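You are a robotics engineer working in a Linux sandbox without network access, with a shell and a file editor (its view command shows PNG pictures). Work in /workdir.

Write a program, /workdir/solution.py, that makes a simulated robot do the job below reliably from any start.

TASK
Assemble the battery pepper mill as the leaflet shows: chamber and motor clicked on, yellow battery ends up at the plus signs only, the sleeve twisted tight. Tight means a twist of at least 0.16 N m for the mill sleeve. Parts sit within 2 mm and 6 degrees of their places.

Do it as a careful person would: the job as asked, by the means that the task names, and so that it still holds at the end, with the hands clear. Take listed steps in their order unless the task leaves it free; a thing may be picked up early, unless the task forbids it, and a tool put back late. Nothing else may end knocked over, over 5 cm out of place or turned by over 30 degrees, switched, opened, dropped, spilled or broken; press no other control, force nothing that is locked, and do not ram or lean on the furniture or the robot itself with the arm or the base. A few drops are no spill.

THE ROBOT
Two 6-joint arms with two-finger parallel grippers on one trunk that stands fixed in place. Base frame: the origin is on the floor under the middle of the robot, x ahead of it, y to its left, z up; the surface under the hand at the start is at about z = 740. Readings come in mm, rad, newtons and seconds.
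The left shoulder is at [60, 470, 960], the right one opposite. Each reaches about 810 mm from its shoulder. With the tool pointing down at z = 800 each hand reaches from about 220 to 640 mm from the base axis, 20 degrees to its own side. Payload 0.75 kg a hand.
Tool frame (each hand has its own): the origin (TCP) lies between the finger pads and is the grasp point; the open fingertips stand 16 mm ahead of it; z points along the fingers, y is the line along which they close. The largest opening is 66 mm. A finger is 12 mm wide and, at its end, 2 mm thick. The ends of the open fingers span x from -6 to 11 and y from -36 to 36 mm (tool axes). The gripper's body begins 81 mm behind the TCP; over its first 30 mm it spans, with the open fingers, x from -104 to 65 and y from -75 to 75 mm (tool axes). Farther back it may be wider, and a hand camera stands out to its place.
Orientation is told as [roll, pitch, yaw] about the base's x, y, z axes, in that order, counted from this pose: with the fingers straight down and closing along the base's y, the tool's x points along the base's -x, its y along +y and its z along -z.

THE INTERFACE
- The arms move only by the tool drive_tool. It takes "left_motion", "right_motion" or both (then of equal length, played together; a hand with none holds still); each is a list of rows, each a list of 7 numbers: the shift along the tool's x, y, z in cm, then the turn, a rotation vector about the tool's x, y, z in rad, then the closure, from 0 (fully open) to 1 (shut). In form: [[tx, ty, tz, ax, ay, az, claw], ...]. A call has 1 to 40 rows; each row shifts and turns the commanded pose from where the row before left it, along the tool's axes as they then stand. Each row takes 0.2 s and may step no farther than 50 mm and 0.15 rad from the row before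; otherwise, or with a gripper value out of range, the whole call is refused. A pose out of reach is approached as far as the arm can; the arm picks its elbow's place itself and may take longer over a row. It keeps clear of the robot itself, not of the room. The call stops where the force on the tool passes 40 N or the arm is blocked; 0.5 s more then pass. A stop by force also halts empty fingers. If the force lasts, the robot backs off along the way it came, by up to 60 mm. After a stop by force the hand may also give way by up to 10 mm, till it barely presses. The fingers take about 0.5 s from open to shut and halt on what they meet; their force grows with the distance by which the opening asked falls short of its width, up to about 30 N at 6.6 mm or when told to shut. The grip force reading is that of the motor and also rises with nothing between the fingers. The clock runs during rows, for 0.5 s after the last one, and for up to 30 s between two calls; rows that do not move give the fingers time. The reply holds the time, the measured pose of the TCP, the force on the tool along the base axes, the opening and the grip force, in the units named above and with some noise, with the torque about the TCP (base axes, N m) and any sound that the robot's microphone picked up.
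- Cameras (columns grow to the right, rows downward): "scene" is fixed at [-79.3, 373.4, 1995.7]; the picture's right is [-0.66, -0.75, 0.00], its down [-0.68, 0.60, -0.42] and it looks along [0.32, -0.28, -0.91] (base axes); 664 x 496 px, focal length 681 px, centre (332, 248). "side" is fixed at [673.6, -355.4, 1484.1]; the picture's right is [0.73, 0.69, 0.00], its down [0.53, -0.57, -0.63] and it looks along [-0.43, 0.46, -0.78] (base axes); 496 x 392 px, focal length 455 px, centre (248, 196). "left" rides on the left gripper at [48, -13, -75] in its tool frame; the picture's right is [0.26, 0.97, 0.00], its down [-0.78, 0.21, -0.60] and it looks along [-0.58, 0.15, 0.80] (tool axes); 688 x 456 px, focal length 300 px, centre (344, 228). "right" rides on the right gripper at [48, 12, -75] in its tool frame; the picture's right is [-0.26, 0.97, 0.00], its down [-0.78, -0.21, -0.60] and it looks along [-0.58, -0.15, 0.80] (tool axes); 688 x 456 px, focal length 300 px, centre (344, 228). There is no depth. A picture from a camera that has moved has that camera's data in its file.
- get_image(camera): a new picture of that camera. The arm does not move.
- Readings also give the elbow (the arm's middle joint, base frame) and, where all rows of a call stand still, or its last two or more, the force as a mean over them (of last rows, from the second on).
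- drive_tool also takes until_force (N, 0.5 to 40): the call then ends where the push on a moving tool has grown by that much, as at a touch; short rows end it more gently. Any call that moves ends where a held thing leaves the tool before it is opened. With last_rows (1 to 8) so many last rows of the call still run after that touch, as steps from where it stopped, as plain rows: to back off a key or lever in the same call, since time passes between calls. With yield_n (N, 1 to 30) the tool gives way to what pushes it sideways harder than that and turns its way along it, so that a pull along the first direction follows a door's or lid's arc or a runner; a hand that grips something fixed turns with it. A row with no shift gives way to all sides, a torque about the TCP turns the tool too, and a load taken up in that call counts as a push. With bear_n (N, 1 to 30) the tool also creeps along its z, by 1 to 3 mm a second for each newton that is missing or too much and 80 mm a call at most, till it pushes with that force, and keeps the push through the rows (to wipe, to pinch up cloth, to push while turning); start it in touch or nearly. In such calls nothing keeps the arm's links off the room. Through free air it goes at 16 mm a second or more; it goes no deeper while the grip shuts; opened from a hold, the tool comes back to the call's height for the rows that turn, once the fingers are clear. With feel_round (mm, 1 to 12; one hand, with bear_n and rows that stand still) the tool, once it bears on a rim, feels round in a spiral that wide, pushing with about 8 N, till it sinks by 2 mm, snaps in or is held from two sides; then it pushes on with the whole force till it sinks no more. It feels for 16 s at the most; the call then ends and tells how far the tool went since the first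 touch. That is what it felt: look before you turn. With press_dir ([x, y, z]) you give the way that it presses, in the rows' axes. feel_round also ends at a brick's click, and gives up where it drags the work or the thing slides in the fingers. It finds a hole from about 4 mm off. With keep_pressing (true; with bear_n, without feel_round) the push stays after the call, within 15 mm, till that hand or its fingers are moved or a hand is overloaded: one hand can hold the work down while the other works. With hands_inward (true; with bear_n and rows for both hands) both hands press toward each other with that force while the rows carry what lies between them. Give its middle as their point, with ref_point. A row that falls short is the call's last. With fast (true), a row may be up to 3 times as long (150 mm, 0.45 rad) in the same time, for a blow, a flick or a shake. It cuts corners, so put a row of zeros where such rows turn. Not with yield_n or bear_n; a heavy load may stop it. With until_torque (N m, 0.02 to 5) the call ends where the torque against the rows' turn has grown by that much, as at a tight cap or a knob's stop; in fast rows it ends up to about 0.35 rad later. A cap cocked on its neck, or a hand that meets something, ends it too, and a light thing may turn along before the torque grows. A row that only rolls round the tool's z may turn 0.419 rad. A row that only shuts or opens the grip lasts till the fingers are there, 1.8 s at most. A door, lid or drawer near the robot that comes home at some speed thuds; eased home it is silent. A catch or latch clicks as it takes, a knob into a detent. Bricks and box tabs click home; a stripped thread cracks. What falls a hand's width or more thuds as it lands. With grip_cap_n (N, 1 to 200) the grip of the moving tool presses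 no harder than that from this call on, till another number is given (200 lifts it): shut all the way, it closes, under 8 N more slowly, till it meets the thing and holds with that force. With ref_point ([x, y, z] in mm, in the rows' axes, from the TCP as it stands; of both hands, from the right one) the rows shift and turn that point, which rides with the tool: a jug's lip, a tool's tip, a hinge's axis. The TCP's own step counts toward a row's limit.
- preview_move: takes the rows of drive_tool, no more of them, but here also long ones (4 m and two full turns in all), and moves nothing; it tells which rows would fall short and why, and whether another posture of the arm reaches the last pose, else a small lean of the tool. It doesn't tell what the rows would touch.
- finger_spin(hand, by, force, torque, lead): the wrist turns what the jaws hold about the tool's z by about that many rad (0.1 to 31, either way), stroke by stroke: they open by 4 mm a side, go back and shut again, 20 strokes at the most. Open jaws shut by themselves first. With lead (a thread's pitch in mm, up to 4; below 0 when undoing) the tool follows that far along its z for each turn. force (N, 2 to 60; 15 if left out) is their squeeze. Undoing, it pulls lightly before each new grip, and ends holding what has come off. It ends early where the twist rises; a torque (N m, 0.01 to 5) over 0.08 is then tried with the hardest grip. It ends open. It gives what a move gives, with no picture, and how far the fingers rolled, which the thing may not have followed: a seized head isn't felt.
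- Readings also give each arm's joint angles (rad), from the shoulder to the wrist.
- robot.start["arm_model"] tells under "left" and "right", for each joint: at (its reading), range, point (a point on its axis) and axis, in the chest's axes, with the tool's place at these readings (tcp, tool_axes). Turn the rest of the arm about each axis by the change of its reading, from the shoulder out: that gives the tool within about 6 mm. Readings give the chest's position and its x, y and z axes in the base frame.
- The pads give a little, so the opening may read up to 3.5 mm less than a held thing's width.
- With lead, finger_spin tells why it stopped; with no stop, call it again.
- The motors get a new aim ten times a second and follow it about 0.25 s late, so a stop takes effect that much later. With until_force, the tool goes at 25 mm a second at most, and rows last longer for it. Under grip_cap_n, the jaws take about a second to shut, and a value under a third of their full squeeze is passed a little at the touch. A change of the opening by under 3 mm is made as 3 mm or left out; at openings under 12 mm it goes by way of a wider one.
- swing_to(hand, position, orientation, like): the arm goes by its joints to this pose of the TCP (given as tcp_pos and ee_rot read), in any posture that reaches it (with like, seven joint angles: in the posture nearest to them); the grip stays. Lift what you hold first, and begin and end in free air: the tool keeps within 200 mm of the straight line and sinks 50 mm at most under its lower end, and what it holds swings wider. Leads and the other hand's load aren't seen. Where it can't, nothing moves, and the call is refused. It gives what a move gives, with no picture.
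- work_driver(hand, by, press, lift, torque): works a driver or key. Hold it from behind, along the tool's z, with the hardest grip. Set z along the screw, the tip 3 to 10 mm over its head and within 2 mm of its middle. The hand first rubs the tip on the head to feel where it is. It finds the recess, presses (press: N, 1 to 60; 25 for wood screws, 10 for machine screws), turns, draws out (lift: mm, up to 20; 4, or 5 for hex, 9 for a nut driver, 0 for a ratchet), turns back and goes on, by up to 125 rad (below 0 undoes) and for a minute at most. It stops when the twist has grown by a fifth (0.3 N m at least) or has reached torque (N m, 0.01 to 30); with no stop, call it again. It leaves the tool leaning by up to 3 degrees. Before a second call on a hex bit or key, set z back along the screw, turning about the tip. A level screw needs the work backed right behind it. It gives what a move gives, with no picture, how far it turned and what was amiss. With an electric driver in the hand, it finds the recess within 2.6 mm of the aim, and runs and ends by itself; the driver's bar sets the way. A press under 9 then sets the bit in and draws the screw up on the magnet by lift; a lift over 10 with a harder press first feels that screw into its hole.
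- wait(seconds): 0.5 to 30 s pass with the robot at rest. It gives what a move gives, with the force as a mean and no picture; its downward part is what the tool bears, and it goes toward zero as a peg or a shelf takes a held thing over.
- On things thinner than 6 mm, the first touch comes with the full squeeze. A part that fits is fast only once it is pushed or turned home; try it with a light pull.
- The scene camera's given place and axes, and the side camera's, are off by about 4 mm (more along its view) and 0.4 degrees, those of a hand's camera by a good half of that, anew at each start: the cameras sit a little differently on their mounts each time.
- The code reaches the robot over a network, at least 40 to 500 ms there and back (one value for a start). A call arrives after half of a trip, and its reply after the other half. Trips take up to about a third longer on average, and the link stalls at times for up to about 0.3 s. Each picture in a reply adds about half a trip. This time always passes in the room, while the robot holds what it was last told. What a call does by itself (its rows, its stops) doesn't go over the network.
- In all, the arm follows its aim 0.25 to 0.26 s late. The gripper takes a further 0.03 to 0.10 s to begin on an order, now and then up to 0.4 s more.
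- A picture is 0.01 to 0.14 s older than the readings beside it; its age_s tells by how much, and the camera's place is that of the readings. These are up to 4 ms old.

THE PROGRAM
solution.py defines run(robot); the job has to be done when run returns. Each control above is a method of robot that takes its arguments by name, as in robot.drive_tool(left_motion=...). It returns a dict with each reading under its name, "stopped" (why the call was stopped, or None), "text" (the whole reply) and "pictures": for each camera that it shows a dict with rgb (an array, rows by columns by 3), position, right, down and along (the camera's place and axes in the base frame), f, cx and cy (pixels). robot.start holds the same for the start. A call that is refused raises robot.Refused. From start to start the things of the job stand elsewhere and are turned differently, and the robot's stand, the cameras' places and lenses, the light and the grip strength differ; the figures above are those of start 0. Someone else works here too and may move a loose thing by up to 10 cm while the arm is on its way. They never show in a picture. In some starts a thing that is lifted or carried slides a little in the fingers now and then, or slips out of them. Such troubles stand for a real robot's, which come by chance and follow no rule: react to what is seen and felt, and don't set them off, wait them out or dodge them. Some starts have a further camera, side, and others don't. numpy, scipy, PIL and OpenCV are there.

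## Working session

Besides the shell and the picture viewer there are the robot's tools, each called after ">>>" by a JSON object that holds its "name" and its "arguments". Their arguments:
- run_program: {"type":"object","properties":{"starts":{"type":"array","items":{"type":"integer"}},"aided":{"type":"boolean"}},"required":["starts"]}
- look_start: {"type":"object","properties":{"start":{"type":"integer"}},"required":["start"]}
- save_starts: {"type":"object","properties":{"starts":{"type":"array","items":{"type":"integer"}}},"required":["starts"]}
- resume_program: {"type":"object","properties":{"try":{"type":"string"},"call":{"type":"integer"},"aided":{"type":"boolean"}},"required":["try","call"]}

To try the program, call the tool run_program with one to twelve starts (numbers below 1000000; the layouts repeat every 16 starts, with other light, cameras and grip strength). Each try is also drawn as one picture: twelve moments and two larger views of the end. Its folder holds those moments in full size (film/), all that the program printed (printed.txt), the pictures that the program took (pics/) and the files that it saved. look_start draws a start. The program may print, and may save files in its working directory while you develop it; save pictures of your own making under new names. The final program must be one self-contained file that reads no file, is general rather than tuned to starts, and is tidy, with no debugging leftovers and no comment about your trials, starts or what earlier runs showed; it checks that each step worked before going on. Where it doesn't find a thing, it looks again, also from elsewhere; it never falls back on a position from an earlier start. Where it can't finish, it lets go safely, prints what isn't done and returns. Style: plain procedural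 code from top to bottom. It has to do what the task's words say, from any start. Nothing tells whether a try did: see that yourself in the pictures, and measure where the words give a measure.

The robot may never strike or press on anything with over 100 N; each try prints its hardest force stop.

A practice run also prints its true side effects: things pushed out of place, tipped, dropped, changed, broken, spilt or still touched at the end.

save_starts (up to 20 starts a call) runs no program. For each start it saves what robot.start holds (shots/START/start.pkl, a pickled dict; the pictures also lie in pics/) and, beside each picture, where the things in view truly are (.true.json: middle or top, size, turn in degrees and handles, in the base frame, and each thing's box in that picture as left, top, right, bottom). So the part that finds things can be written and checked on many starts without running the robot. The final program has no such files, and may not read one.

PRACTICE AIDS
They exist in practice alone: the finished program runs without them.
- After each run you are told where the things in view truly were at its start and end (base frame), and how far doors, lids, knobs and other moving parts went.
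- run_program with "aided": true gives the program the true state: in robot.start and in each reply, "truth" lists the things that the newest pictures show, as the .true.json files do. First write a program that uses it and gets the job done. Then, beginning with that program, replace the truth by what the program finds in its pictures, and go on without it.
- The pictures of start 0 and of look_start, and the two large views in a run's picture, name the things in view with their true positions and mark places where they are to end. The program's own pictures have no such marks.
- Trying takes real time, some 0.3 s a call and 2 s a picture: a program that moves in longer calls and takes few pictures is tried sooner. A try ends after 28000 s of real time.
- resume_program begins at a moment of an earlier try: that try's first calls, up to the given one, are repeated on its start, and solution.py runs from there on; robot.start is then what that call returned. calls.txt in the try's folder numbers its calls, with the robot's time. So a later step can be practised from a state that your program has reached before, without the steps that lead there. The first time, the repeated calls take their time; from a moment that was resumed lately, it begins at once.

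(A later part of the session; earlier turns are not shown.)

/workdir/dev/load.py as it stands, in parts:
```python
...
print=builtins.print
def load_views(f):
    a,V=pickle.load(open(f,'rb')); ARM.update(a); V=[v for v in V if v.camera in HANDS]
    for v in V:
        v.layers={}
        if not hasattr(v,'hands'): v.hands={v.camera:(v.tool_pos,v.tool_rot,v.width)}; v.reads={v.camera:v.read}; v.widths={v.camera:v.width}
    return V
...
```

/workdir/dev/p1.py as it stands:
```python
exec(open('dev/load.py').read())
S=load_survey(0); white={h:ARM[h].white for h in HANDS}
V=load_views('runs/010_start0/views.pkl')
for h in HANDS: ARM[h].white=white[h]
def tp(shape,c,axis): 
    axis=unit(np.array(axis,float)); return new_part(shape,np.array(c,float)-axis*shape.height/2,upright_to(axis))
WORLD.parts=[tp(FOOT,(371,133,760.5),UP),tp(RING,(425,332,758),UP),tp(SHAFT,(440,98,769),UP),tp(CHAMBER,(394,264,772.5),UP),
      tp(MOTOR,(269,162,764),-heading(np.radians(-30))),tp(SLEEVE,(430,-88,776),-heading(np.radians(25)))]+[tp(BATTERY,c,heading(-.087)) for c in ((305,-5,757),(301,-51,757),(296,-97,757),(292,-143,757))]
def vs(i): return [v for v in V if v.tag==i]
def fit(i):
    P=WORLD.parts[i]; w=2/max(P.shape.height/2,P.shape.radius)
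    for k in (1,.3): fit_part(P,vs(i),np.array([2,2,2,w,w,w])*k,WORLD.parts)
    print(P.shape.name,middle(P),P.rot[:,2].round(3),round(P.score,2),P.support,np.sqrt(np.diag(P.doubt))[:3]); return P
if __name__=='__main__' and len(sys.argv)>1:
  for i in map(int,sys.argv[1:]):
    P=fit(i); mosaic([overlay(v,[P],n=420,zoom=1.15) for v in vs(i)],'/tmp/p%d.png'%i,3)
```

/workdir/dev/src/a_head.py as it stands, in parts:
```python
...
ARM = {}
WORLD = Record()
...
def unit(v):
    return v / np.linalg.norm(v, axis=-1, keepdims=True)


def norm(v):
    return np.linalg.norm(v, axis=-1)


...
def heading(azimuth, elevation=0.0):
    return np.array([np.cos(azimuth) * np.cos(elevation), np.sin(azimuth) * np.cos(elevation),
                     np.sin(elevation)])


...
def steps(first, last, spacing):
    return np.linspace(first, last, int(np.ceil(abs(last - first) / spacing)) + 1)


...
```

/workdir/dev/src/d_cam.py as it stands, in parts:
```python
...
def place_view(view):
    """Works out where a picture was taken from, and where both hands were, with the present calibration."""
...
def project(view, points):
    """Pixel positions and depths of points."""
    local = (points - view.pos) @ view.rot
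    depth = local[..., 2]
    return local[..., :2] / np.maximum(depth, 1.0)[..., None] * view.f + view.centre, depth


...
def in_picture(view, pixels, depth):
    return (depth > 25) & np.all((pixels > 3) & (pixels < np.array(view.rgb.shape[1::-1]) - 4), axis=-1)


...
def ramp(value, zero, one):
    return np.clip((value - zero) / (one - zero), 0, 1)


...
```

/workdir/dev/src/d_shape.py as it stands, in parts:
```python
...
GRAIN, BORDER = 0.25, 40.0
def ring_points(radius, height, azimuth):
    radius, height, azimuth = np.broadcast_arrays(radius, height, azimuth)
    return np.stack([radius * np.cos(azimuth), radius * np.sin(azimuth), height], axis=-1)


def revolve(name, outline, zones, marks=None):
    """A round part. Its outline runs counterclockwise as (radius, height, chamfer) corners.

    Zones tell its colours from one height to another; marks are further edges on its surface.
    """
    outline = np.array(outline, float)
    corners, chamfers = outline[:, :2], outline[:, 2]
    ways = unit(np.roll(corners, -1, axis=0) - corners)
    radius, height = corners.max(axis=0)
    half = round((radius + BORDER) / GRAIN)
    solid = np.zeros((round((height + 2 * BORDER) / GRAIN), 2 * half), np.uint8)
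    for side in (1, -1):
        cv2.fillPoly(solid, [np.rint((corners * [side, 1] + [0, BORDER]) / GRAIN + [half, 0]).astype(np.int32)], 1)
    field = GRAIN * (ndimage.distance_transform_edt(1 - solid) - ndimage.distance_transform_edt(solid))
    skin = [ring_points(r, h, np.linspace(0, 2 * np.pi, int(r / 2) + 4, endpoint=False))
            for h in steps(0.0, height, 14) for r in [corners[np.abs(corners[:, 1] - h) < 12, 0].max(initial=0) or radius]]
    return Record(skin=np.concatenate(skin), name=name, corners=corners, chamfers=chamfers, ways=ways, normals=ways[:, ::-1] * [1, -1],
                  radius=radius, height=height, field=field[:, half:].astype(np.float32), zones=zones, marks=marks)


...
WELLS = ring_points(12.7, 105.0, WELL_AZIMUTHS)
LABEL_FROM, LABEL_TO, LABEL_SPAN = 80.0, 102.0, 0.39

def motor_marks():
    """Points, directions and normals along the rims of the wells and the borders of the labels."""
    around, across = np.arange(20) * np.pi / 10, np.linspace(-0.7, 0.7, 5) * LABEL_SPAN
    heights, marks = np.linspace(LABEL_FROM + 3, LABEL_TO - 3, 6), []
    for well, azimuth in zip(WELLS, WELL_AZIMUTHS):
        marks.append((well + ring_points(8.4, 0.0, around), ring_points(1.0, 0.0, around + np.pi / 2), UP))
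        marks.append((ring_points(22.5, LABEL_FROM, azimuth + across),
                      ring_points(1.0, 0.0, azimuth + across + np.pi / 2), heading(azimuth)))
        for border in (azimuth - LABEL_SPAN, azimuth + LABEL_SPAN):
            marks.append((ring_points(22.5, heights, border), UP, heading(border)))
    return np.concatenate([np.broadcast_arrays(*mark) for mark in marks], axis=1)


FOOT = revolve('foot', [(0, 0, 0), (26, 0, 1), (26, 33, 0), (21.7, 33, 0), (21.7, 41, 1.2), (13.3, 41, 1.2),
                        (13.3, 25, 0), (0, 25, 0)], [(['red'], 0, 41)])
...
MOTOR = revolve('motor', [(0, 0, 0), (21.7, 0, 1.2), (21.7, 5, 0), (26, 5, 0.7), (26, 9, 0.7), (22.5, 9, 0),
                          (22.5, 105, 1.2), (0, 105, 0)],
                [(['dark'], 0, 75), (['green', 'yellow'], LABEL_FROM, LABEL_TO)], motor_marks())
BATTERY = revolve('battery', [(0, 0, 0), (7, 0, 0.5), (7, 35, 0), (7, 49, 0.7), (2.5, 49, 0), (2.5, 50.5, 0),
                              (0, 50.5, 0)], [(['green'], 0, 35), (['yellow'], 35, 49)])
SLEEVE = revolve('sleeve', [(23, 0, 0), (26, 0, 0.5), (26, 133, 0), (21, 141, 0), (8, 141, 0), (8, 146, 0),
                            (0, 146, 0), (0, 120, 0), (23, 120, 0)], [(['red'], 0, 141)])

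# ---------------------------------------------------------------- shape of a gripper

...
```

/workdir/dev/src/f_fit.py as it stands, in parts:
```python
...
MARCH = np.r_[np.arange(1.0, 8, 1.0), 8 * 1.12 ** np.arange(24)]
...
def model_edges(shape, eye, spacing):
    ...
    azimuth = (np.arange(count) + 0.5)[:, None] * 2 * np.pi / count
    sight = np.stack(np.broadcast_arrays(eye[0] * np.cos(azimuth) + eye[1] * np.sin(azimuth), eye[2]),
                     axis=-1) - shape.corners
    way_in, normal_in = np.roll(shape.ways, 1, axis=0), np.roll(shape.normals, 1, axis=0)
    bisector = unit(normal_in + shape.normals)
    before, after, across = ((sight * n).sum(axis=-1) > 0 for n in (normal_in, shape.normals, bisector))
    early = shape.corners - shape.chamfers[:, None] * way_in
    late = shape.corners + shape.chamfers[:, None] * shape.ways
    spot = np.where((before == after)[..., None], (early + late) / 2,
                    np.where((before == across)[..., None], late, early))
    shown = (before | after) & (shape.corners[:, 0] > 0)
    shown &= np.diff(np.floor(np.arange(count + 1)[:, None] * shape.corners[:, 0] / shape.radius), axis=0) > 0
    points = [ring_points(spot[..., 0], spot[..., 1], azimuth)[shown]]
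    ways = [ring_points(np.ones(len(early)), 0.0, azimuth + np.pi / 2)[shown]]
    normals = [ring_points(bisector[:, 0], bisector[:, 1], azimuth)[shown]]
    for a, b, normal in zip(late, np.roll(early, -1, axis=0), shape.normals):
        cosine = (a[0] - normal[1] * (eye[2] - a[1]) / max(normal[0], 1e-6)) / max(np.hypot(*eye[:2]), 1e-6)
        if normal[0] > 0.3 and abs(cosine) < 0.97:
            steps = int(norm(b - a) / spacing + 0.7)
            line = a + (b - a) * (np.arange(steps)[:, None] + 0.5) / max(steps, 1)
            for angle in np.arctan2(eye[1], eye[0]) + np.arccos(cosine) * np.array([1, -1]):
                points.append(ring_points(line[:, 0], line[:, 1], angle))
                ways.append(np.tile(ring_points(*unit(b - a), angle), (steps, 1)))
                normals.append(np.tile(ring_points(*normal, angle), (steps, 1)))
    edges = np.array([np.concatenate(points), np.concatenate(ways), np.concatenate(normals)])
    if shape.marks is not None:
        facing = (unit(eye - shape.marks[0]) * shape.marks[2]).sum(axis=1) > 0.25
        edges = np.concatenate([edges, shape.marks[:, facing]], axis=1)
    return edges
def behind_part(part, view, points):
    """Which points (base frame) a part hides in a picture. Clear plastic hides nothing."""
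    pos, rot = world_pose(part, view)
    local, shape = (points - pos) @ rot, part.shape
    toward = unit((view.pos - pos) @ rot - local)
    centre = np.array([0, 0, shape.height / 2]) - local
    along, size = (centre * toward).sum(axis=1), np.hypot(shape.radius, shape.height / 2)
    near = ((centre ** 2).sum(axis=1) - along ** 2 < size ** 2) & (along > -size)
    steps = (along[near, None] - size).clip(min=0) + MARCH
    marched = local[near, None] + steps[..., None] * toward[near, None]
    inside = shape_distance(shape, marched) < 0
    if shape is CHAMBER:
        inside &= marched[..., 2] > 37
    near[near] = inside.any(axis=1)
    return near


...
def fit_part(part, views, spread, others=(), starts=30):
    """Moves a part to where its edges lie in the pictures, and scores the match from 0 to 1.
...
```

View /tmp/p1.png

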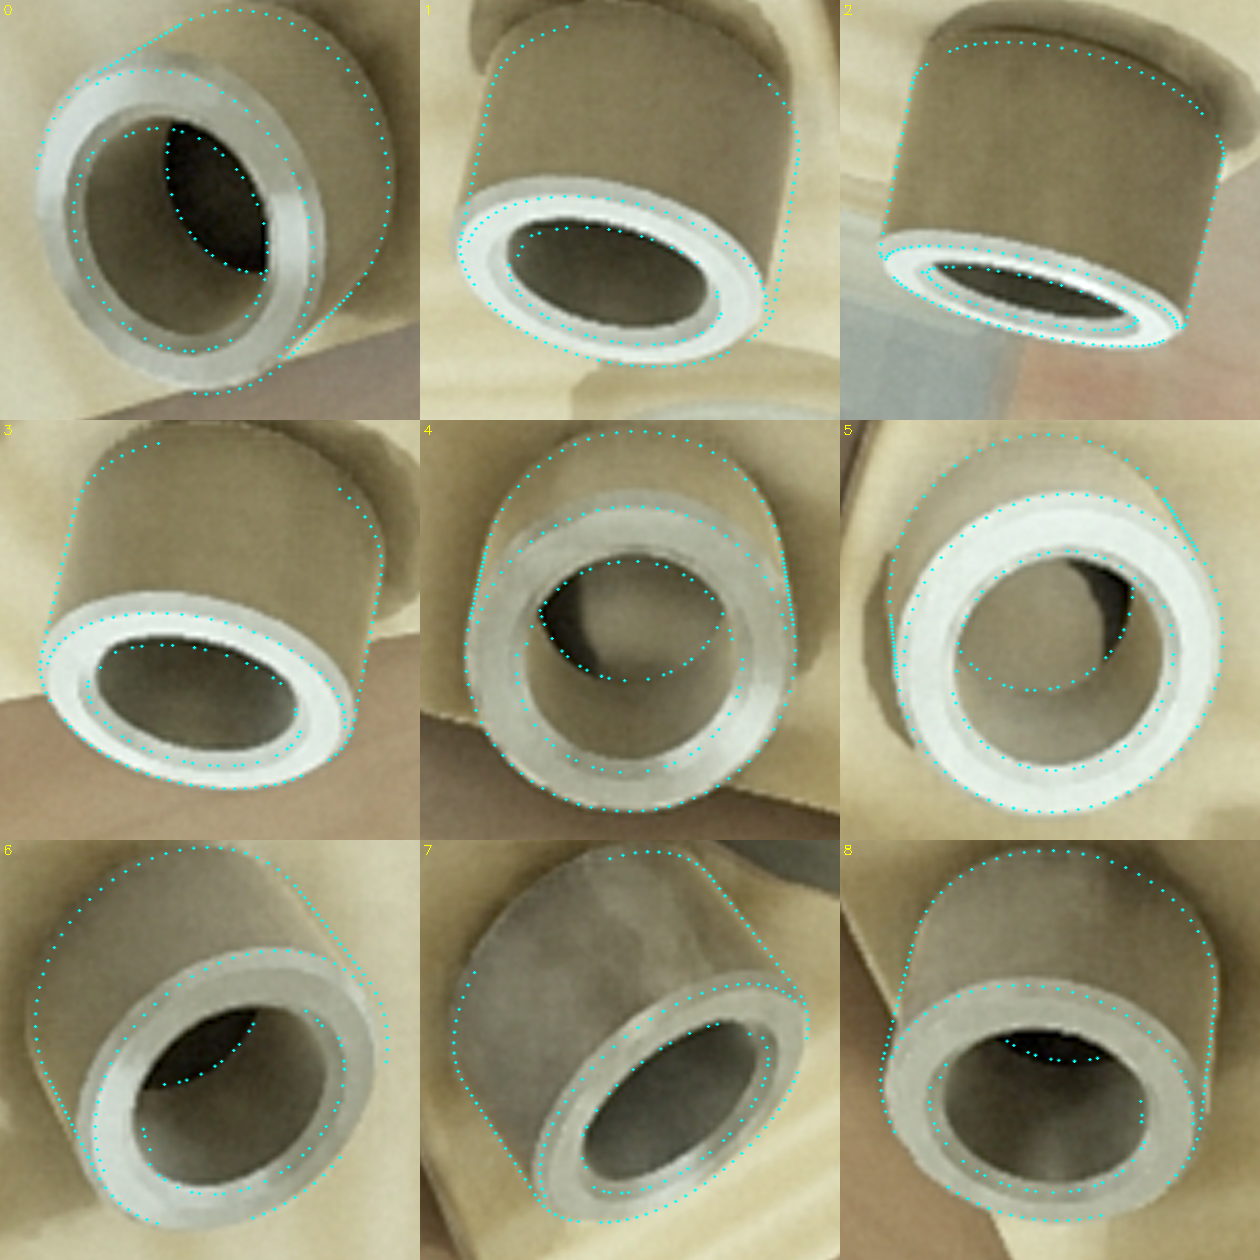

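View /tmp/p2.png

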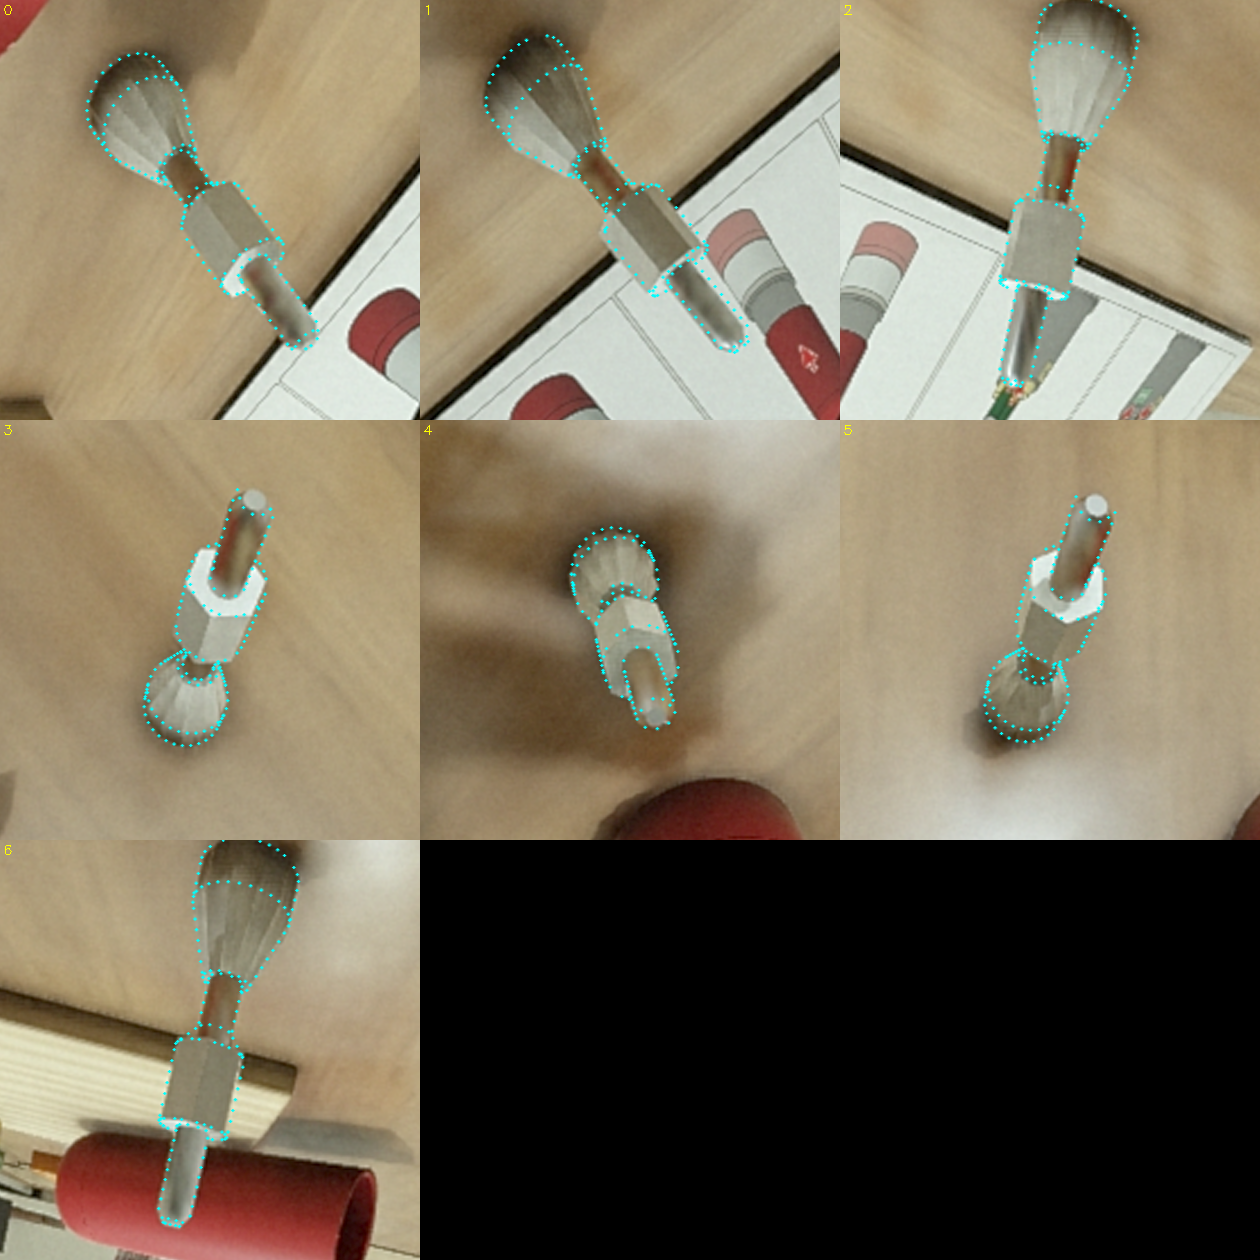

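View /tmp/p3.png

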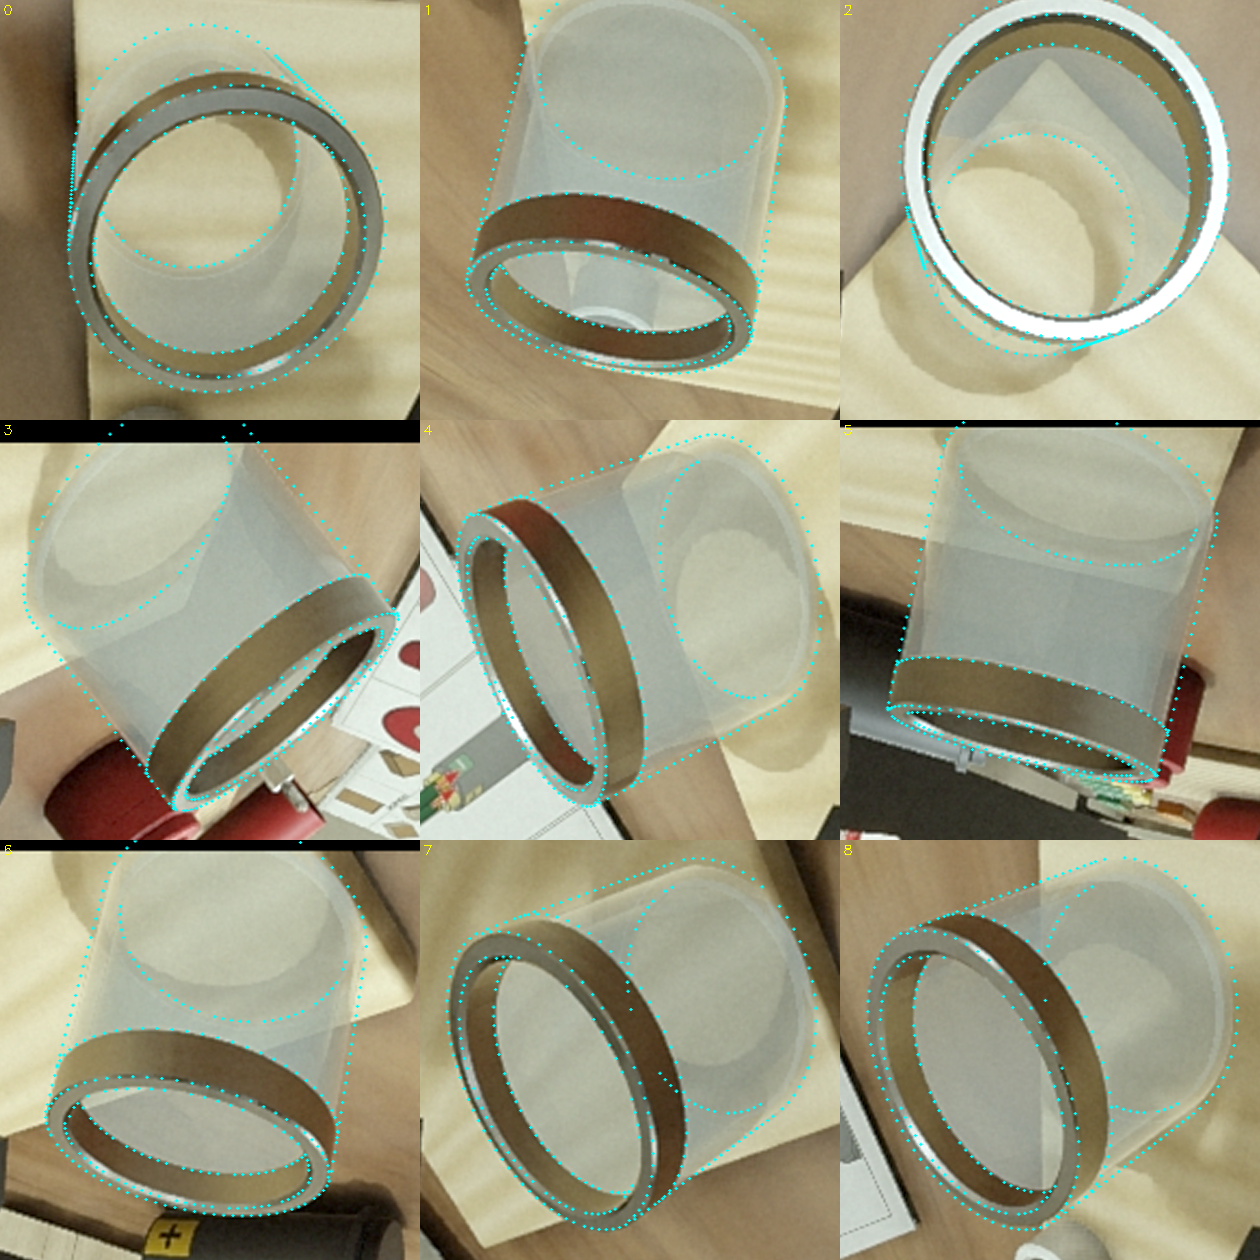

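View /tmp/p4.png

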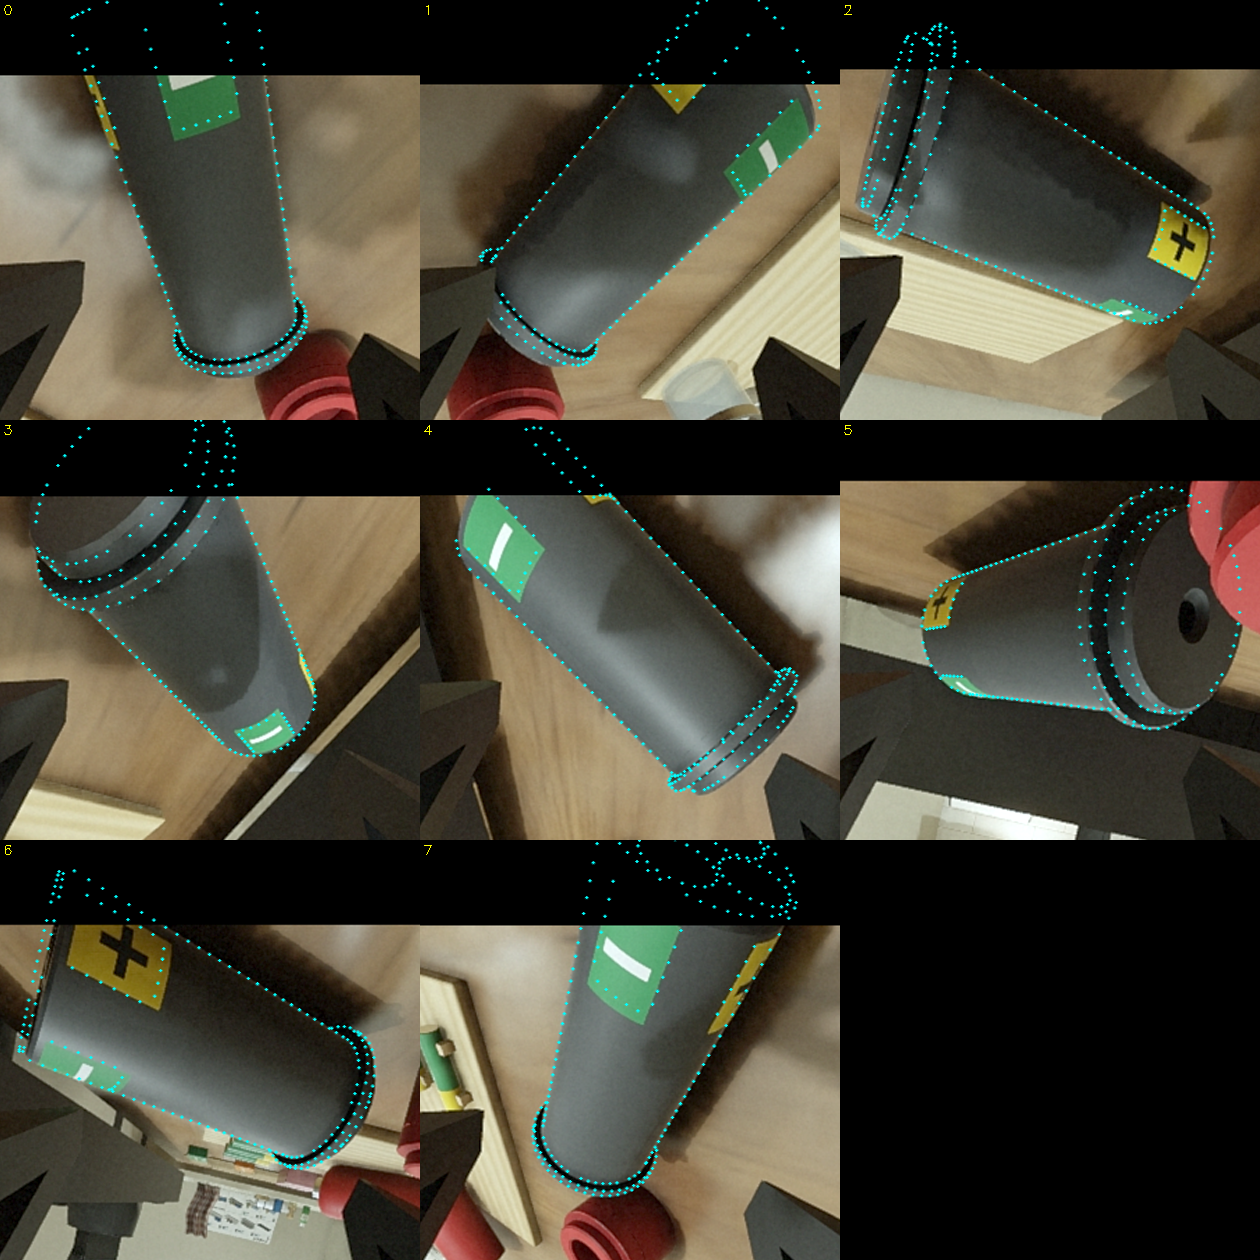

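View /tmp/p5.png

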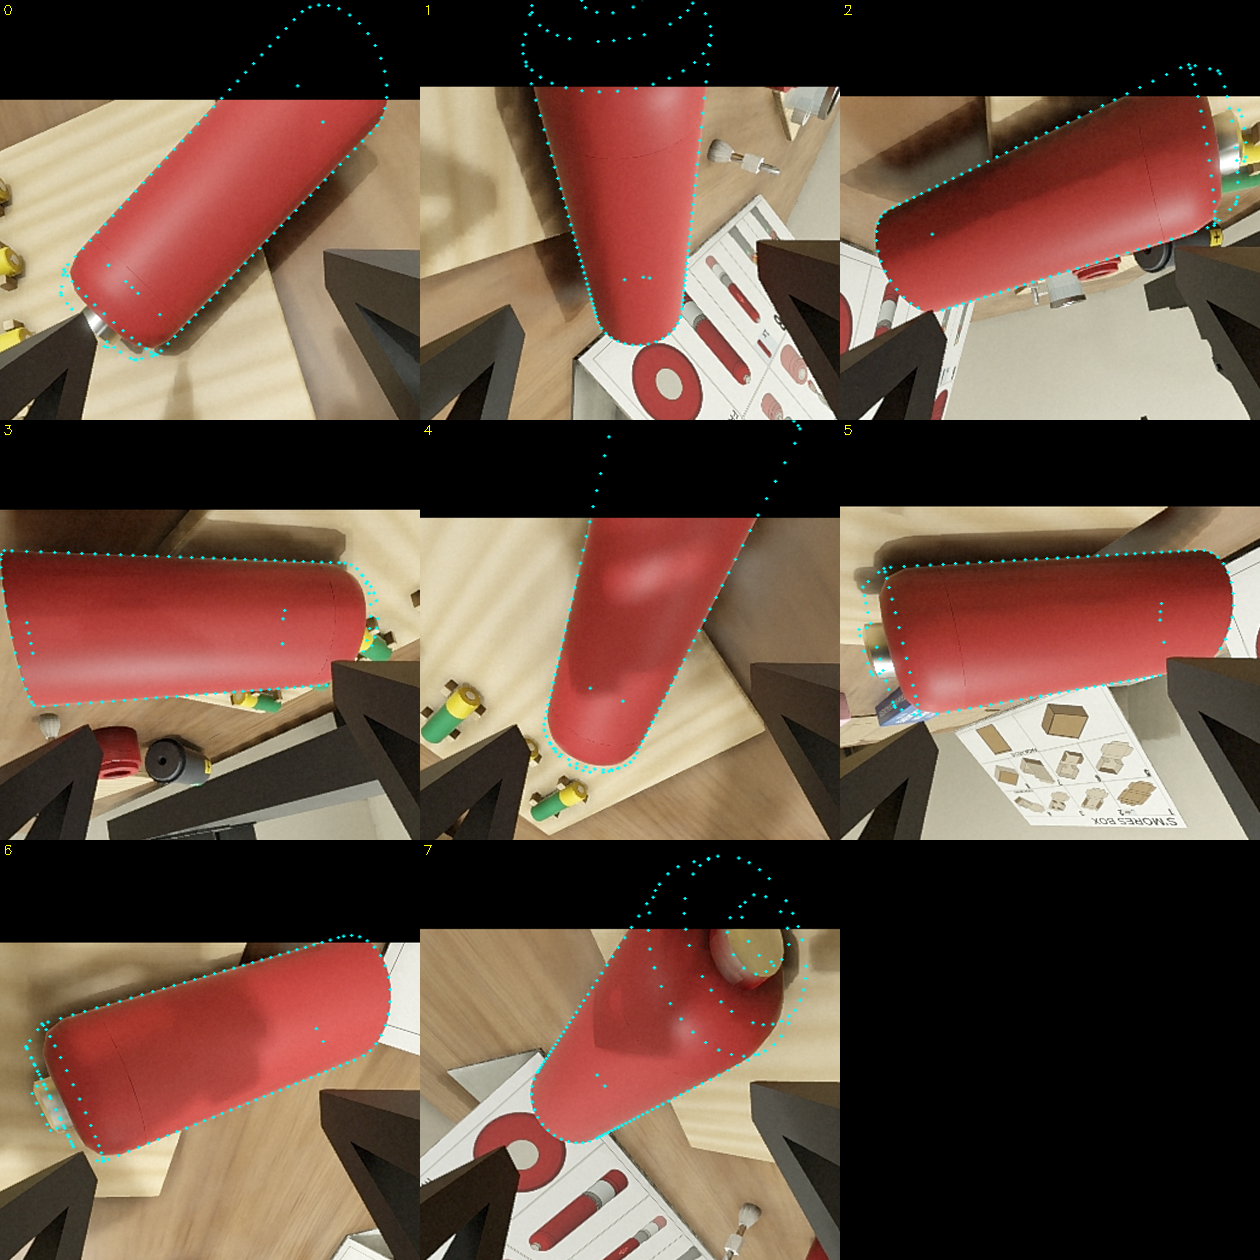

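```bash
cd /workdir; cat dev/hough.py; cat > dev/p2.py <<'E'
__name__='x'
exec(open('dev/p1.py').read())
import copy
for h,(o,m) in pickle.load(open('/tmp/cal0.pkl','rb')).items(): ARM[h].offset,ARM[h].mount=o,m
for v in V+S: place_view(v)
def aligned(i,extra=()):
    P=fit(i); out=[]
    for v in vs(i)+list(extra):
        Q=copy.copy(P); fit_part(Q,[v],[.3,.3,.3,.002,.002,.002],[o for o in WORLD.parts if o is not P],5); out.append((v,Q))
    return out
def emap(pairs,r0,r1,h0,h1,st=.15):
    R,H=np.meshgrid(np.arange(r0,r1,st),np.arange(h0,h1,st)); az=np.arange(60)*np.pi/30; tot=np.zeros(R.shape); cnt=0
    for v,Q in pairs:
        g=cv2.GaussianBlur(v.rgb.astype(np.float32),(0,0),.5); g=np.log(g+15)
        gx,gy=cv2.Sobel(g,-1,1,0,ksize=1),cv2.Sobel(g,-1,0,1,ksize=1)
        for a in az:
            p=Q.pos+ring_points(R,H,a)@Q.rot.T; px,d=project(v,p); px2=project(v,p+.1*Q.rot@heading(a+np.pi/2))[0]; t=unit(px2-px)
            ok=in_picture(v,px,d); G=[cv2.remap(x,px[...,0].astype(np.float32),px[...,1].astype(np.float32),cv2.INTER_CUBIC) for x in (gx,gy)]
            n=norm(G[0]*t[...,1:]-G[1]*t[...,:1]); l=norm(G[0]*t[...,:1]+G[1]*t[...,1:]); e=(n-3*l).clip(min=0); tot+=ok*np.sqrt(e)
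    return tot
def show(m,shape,r0,r1,h0,h1,k=14,st=.15):
    m=m-ndimage.gaussian_filter(m,15); im=(ramp(m,np.percentile(m,30),m.max()*.8)*255).astype(np.uint8)
    im=cv2.cvtColor(cv2.resize(im,None,fx=k*st,fy=k*st,interpolation=cv2.INTER_CUBIC),cv2.COLOR_GRAY2BGR)[::-1].copy()
    xy=lambda r,h:(int((r-r0+st/2)*k),int(im.shape[0]-(h-h0+st/2)*k))
    cv2.polylines(im,[np.array([xy(*c) for c in shape.corners])],True,(0,0,255),1)
    pk=np.argwhere((m==ndimage.maximum_filter(m,7))&(m>.25*m.max())); pk=sorted(pk,key=lambda p:-m[tuple(p)])[:14]
    print(shape.name,[(round(r0+c*st,2),round(h0+r*st,2),round(m[r,c]/m.max(),2)) for r,c in pk].__str__().replace('np.float64',''))
    return im
E
cat > /tmp/t.py <<'E'
exec(open('dev/p2.py').read())
ims=[]
for i,box in ((0,(8,30,-3,45)),(1,(4,17,-3,20)),(3,(17,30,-3,49)),(2,(0,12,-3,61))):
    ims.append(show(emap(aligned(i),*box),WORLD.parts[i].shape,*box))
H=max(i.shape[0] for i in ims); cv2.imwrite('/tmp/e.png',np.hstack([np.pad(i,((H-i.shape[0],0),(0,5),(0,0)),constant_values=90) for i in ims]))
E
python3 /tmp/t.py
```

```text
exec(open('dev/load.py').read())
S=load_survey(0); wh={h:ARM[h].white for h in HANDS}
V=load_views('runs/007_start0/views.pkl')
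for h in HANDS: ARM[h].white=wh[h]
def hough(views,pos,rot,R,H0,H1,sc=8):
    r,h,a=np.meshgrid(np.arange(0.5,R,0.25),np.arange(H0,H1,0.25),np.arange(48)*np.pi/24)
    acc=0
    for v in views:
        P=ring_points(r,h,a)@rot.T+pos; px,d=project(v,P); t=unit(np.roll(px,-1,2)-np.roll(px,1,2)); n=t[...,::-1]*[1,-1]
        im=layers(v)['tone']; sh=px.shape[:3]; f=lambda q: sample(im,q.reshape(sh[0],-1,2)).reshape(sh+(3,))
        g=norm(f(px+.5*n)-f(px-.5*n)); g2=np.maximum(norm(f(px+1.5*n)-f(px+.5*n)),norm(f(px-.5*n)-f(px-1.5*n))); l=norm(f(px+.5*t)-f(px-.5*t))
        c=(g-1.5*l).clip(0); w=(g>g2)*c**2/(c**2+16)
        m=covered_pixels(v); w*=(sample(m,px.reshape(sh[0],-1,2)).reshape(sh)<.5)*in_picture(v,px,d)
        acc=acc+w.mean(2)*(100/np.median(d))**2
    acc=acc/acc.max(); im=cv2.applyColorMap((acc**1.5*255).astype(np.uint8),cv2.COLORMAP_INFERNO)
    mx=(acc==ndimage.maximum_filter(acc,7))&(acc>0.4)
    print([(float(r[i,j,0]),float(h[i,j,0]),round(float(acc[i,j]),2)) for i,j in zip(*np.nonzero(mx))])
    im=cv2.resize(im,None,fx=sc/4,fy=sc/4,interpolation=cv2.INTER_NEAREST)[::-1].copy()
    for x in range(5,int(R),5): im[::4,int((x-.5)*sc)]=200; cv2.putText(im,str(x),(int(x*sc),12),0,.35,(255,255,255))
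    for y in range(0,int(H1),5): yy=im.shape[0]-1-int((y-H0)*sc); im[yy,::4]=200; cv2.putText(im,str(y),(0,yy),0,.35,(255,255,255))
    return im
if __name__=='__main__':
  ims=[]
  for sh,p,vi in ((FOOT,(370.4,133.8,740),(6,7,8)),(CHAMBER,(393.2,265,750),(9,10,11)),(RING,(424,334,750),(10,11)),(SHAFT,(439.6,99.5,740),(6,7,8,14))):
    ims.append(hough([V[i] for i in vi]+[v for v in S if 0<project(v,np.array(p))[1]<260],np.array(p),np.eye(3),30,-4,62,10))
  cv2.imwrite('dev/m1.png',np.hstack(ims))
foot [369.66 133.32 760.36] [ 0.02 -0.01  1.  ] 0.36 2160 [0.05 0.05 0.05]
foot [((13.25), (39.9), (1.0)), ((14.3), (40.95), (0.49)), ((25.85), (33.0), (0.44)), ((21.2), (40.35), (0.39)), ((21.95), (39.75), (0.39))]
burr ring [423.23 333.39 757.45] [ 0.02 -0.03  1.  ] 0.3 1100 [0.07 0.07 0.06]
burr ring [((8.35), (14.1), (1.0)), ((12.7), (15.0), (0.58)), ((9.4), (15.6), (0.49))]
chamber [392.4  264.74 772.31] [0.01 0.   1.  ] 0.36 2554 [0.05 0.05 0.04]
chamber [((21.95), (43.5), (1.0)), ((23.0), (44.7), (0.89)), ((25.85), (44.1), (0.75)), ((21.8), (37.05), (0.67)), ((25.85), (37.05), (0.63)), ((24.35), (35.85), (0.51))]
burr shaft [439.13  99.21 768.57] [0.01 0.   1.  ] 0.3 1106 [0.07 0.06 0.08]
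burr shaft [((1.35), (58.05), (1.0)), ((2.7), (42.0), (0.76)), ((5.55), (42.0), (0.73)), ((2.25), (41.1), (0.59)), ((0.45), (41.55), (0.58)), ((0.0), (58.35), (0.58)), ((3.9), (18.0), (0.48)), ((0.0), (40.65), (0.45)), ((7.8), (0.45), (0.4)), ((5.55), (28.95), (0.37)), ((0.0), (57.15), (0.34)), ((2.7), (17.85), (0.34)), ((7.95), (6.3), (0.26))]
```

View /tmp/e.png

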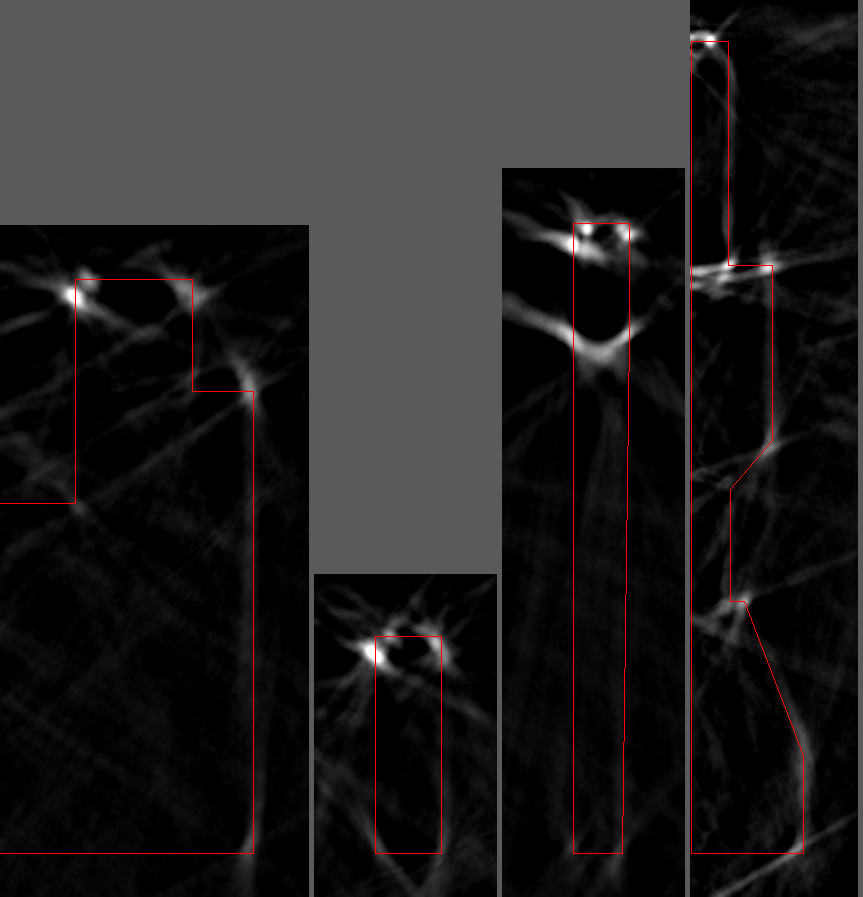

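```bash
cd /workdir; cat > /tmp/t.py <<'E'
exec(open('dev/p2.py').read())
ims=[]
V7=load_views('runs/007_start0/views.pkl')
for h,(o,m) in pickle.load(open('/tmp/cal0.pkl','rb')).items(): ARM[h].offset,ARM[h].mount=o,m; ARM[h].white=white[h]
A=aligned(4); ims.append(show(emap(A,0,30,-7,16),MOTOR,0,30,-7,16)); ims.append(show(emap(A,15,28,72,110),MOTOR,15,28,72,110))
A=aligned(5); ims.append(show(emap(A,0,30,115,150),SLEEVE,0,30,115,150)); ims.append(show(emap(A,18,30,-5,10),SLEEVE,18,30,-5,10))
A=aligned(7); ims.append(show(emap(A,0,10,-3,54),BATTERY,0,10,-3,54))
H=max(i.shape[0] for i in ims); cv2.imwrite('/tmp/e.png',np.hstack([np.pad(i,((H-i.shape[0],0),(0,5),(0,0)),constant_values=90) for i in ims]))
E
python3 /tmp/t.py
```

```text
motor [266.52 163.02 764.11] [-0.86  0.52 -0.03] 0.37 1871 [0.06 0.06 0.06]
motor [((25.35), (8.9), (1.0)), ((23.1), (9.35), (0.76)), ((20.7), (-1.75), (0.74)), ((25.65), (5.3), (0.62)), ((21.6), (4.7), (0.44)), ((5.85), (-1.3), (0.42)), ((21.45), (-0.85), (0.41)), ((25.35), (4.4), (0.38)), ((3.3), (0.8), (0.38)), ((0.45), (5.9), (0.38)), ((3.3), (6.2), (0.38)), ((0.6), (6.5), (0.38)), ((0.0), (-1.6), (0.34)), ((20.1), (4.25), (0.33))]
motor [((22.95), (102.0), (1.0)), ((22.5), (102.9), (0.95)), ((22.95), (78.15), (0.74)), ((22.95), (87.75), (0.6)), ((22.95), (90.6), (0.54)), ((21.6), (106.35), (0.38)), ((21.0), (107.4), (0.26))]
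sleeve [429.04 -86.99 775.45] [-0.91 -0.41 -0.  ] 0.39 1568 [0.11 0.07 0.07]
sleeve [((10.2), (137.8), (1.0)), ((0.0), (146.2), (0.98)), ((8.55), (137.8), (0.93)), ((0.0), (138.1), (0.93)), ((12.45), (137.65), (0.84)), ((6.15), (137.95), (0.82)), ((14.85), (137.35), (0.77)), ((4.05), (137.65), (0.65)), ((3.0), (137.5), (0.62)), ((16.8), (137.2), (0.61)), ((2.1), (138.1), (0.58)), ((18.0), (137.2), (0.56)), ((0.0), (115.0), (0.48)), ((0.0), (144.55), (0.45))]
sleeve [((25.8), (0.1), (1.0))]
battery [300.25 -49.54 756.31] [ 0.99 -0.1   0.01] 0.4 599 [0.08 0.07 0.08]
battery [((6.6), (0.15), (1.0)), ((0.3), (-0.6), (0.67)), ((7.2), (34.95), (0.52)), ((6.3), (49.2), (0.49)), ((2.7), (50.1), (0.33)), ((3.9), (1.05), (0.3))]
```

View /tmp/e.png

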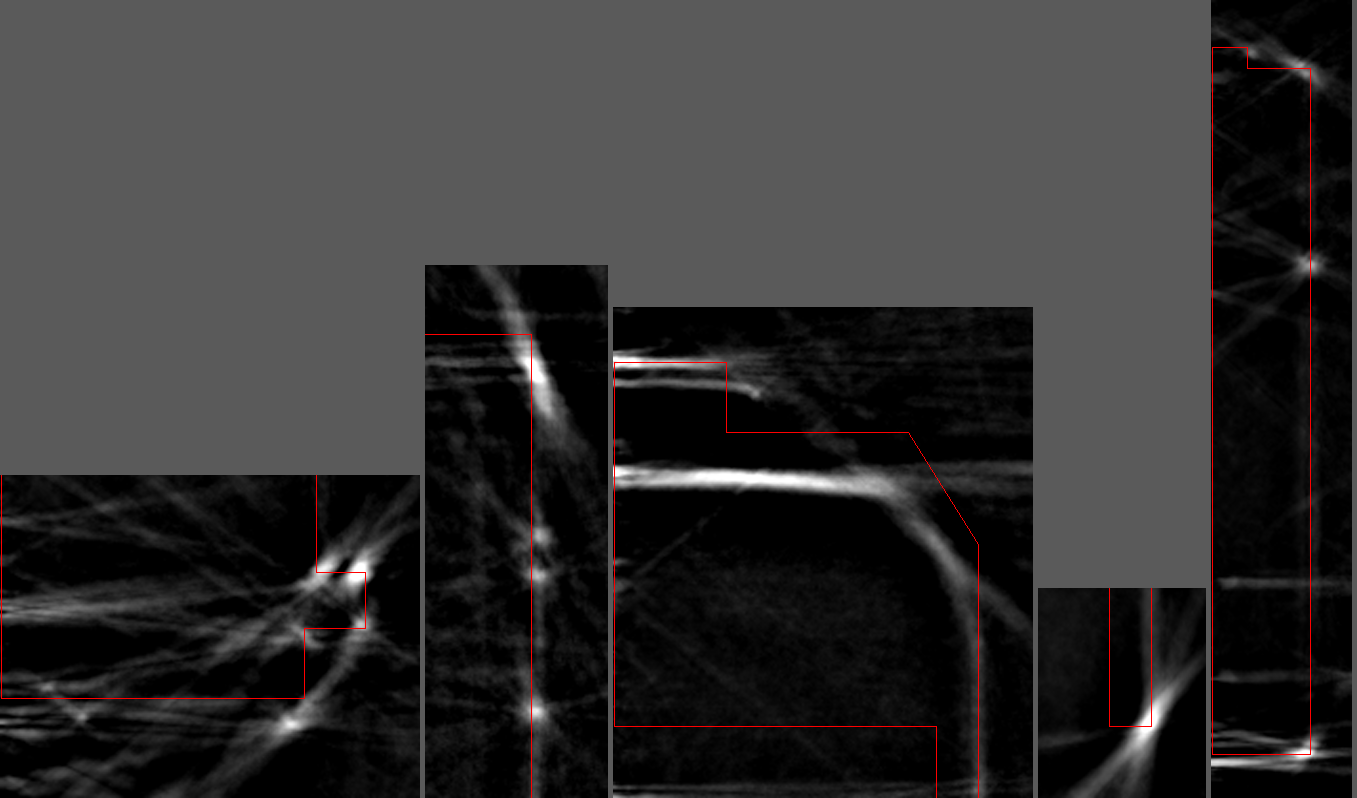

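```bash
cd /workdir; python3 - <<'E'
f='dev/src/d_shape.py'; s=open(f).read()
a=s.index("FOOT = revolve("); b=s.index("# ---------------------------------------------------------------- shape of a gripper")
s=s[:a]+'''FOOT = revolve('foot', [(0, 0, 0), (26, 0, 0.6), (26, 33, 0.3), (21.8, 33, 0), (21.8, 41, 1), (13.3, 41, 1.2),
                        (13.3, 25, 0), (0, 25, 0)], [(['red'], 0, 41)])
RING = revolve('burr ring', [(8.3, 0, 0.5), (13, 0, 0.8), (13, 16, 0.8), (8.3, 16, 1.2)], [(['pale'], 0, 16)])
SHAFT = revolve('burr shaft', [(0, 0, 0), (8, 0, 0.6), (8, 6.5, 0), (3.9, 18, 0), (2.8, 18, 0), (2.8, 27, 0),
                               (5.6, 29, 0), (5.6, 42, 0), (2.8, 42, 0), (2.8, 55.5, 0), (1.4, 58, 0), (0, 58, 0)],
                [(['pale'], 0, 18), (['pale'], 28, 42)])
CHAMBER = revolve('chamber', [(22, 0, 0), (25.3, 0, 0), (26, 37, 0), (26, 45, 0.6), (22, 45, 1.2), (22, 37, 0)],
                  [(['pale'], 0, 45)])
MOTOR = revolve('motor', [(0, 3, 0), (3.3, 3, 0), (5.8, 0, 0), (21.7, 0, 1), (21.7, 7, 0), (26, 7, 0.5), (26, 11, 0.5),
                          (22.8, 11, 0), (22.8, 105, 0.8), (0, 105, 0)],
                [(['dark'], 0, 75), (['green', 'yellow'], LABEL_FROM, LABEL_TO)], motor_marks())
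BATTERY = revolve('battery', [(0, 0, 0), (7, 0, 0.5), (7, 35, 0), (7, 49.2, 0.6), (2.7, 49.2, 0), (2.7, 50.3, 0),
                              (0, 50.3, 0)], [(['green'], 0, 35), (['yellow'], 35, 49)])
SLEEVE = revolve('sleeve', [(23.1, 0, 0.8), (26, 0, 0.3), (26, 124, 0), (24.4, 130, 0), (18.6, 138, 0), (10, 138, 0),
                            (10, 146, 1), (0, 146, 0), (0, 115, 0), (23.1, 115, 0)], [(['red'], 0, 138)])


'''+s[b:]
s=s.replace('80.0, 102.0, 0.39','80.0, 104.0, 0.39').replace('ring_points(22.5,','ring_points(22.9,')
s=s.replace("""    skin = [ring_points(r, h, np.linspace(0, 2 * np.pi, int(r / 2) + 4, endpoint=False))
            for h in steps(0.0, height, 14) for r in [corners[np.abs(corners[:, 1] - h) < 12, 0].max(initial=0) or radius]]
    return Record(skin=np.concatenate(skin), name=name, corners=corners, chamfers=chamfers, ways=ways, normals=ways[:, ::-1] * [1, -1],
                  radius=radius, height=height, field=field[:, half:].astype(np.float32), zones=zones, marks=marks)
""","""    heights = steps(0.5, height - 0.5, 12)
    radii = [GRAIN * np.flatnonzero(solid[round((h + BORDER) / GRAIN), half:])[-1] for h in heights]
    skin = [ring_points(r, h, steps(0, 2 * np.pi, 12 / (r + 6))[1:]) for r, h in zip(radii, heights)]
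    return Record(name=name, corners=corners, chamfers=chamfers, ways=ways, normals=ways[:, ::-1] * [1, -1],
                  radius=radius, height=height, field=field[:, half:].astype(np.float32),
                  skin=np.concatenate(skin), zones=zones, marks=marks)
""")
open(f,'w').write(s)
f='dev/src/f_fit.py'; s=open(f).read()
s=s.replace("""    spot = np.where((before == after)[..., None], (early + late) / 2,
""","""    on_wall = np.where(np.abs(normal_in[:, :1]) > np.abs(shape.normals[:, :1]), early, late)
    spot = np.where((before == after)[..., None], 0.7 * on_wall + 0.15 * (early + late),
""")
s=s.replace("""            steps = int(norm(b - a) / spacing + 0.7)
            line = a + (b - a) * (np.arange(steps)[:, None] + 0.5) / max(steps, 1)
""","""            count = int(norm(b - a) / spacing + 0.7)
            line = a + (b - a) * (np.arange(count)[:, None] + 0.5) / max(count, 1)
""").replace("(steps, 1)","(count, 1)")
s=s.replace("""    steps = (along[near, None] - size).clip(min=0) + MARCH
    marched = local[near, None] + steps[..., None] * toward[near, None]
""","""    lengths = (along[near, None] - size).clip(min=0) + MARCH
    marched = local[near, None] + lengths[..., None] * toward[near, None]
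""")
open(f,'w').write(s)
E
python3 dev/p1.py 0 1 2 3 4 5 7
python3 - <<'E'
import cv2,glob
print(glob.glob('/workdir/runs/010_start0/pics/*.png')[:3])
E
```

```text
foot [370.03 133.49 760.54] [0.01 0.01 1.  ] 0.39 2213 [0.05 0.06 0.05]
burr ring [423.56 333.9  757.24] [ 0. -0.  1.] 0.39 1178 [0.06 0.06 0.05]
burr shaft [439.52  99.58 768.84] [0.01 0.01 1.  ] 0.27 1152 [0.06 0.06 0.08]
chamber [392.98 265.23 772.44] [ 0. -0.  1.] 0.41 2556 [0.05 0.05 0.04]
motor [268.57 162.11 764.54] [-0.86  0.52 -0.03] 0.41 1963 [0.05 0.05 0.05]
sleeve [429.22 -86.94 774.99] [-0.91 -0.41 -0.  ] 0.37 1819 [0.09 0.06 0.06]
battery [300.51 -49.55 755.68] [ 0.99 -0.1   0.  ] 0.41 605 [0.08 0.07 0.09]
['/workdir/runs/010_start0/pics/178_left.png', '/workdir/runs/010_start0/pics/140_left.png', '/workdir/runs/010_start0/pics/254_left.png']
```

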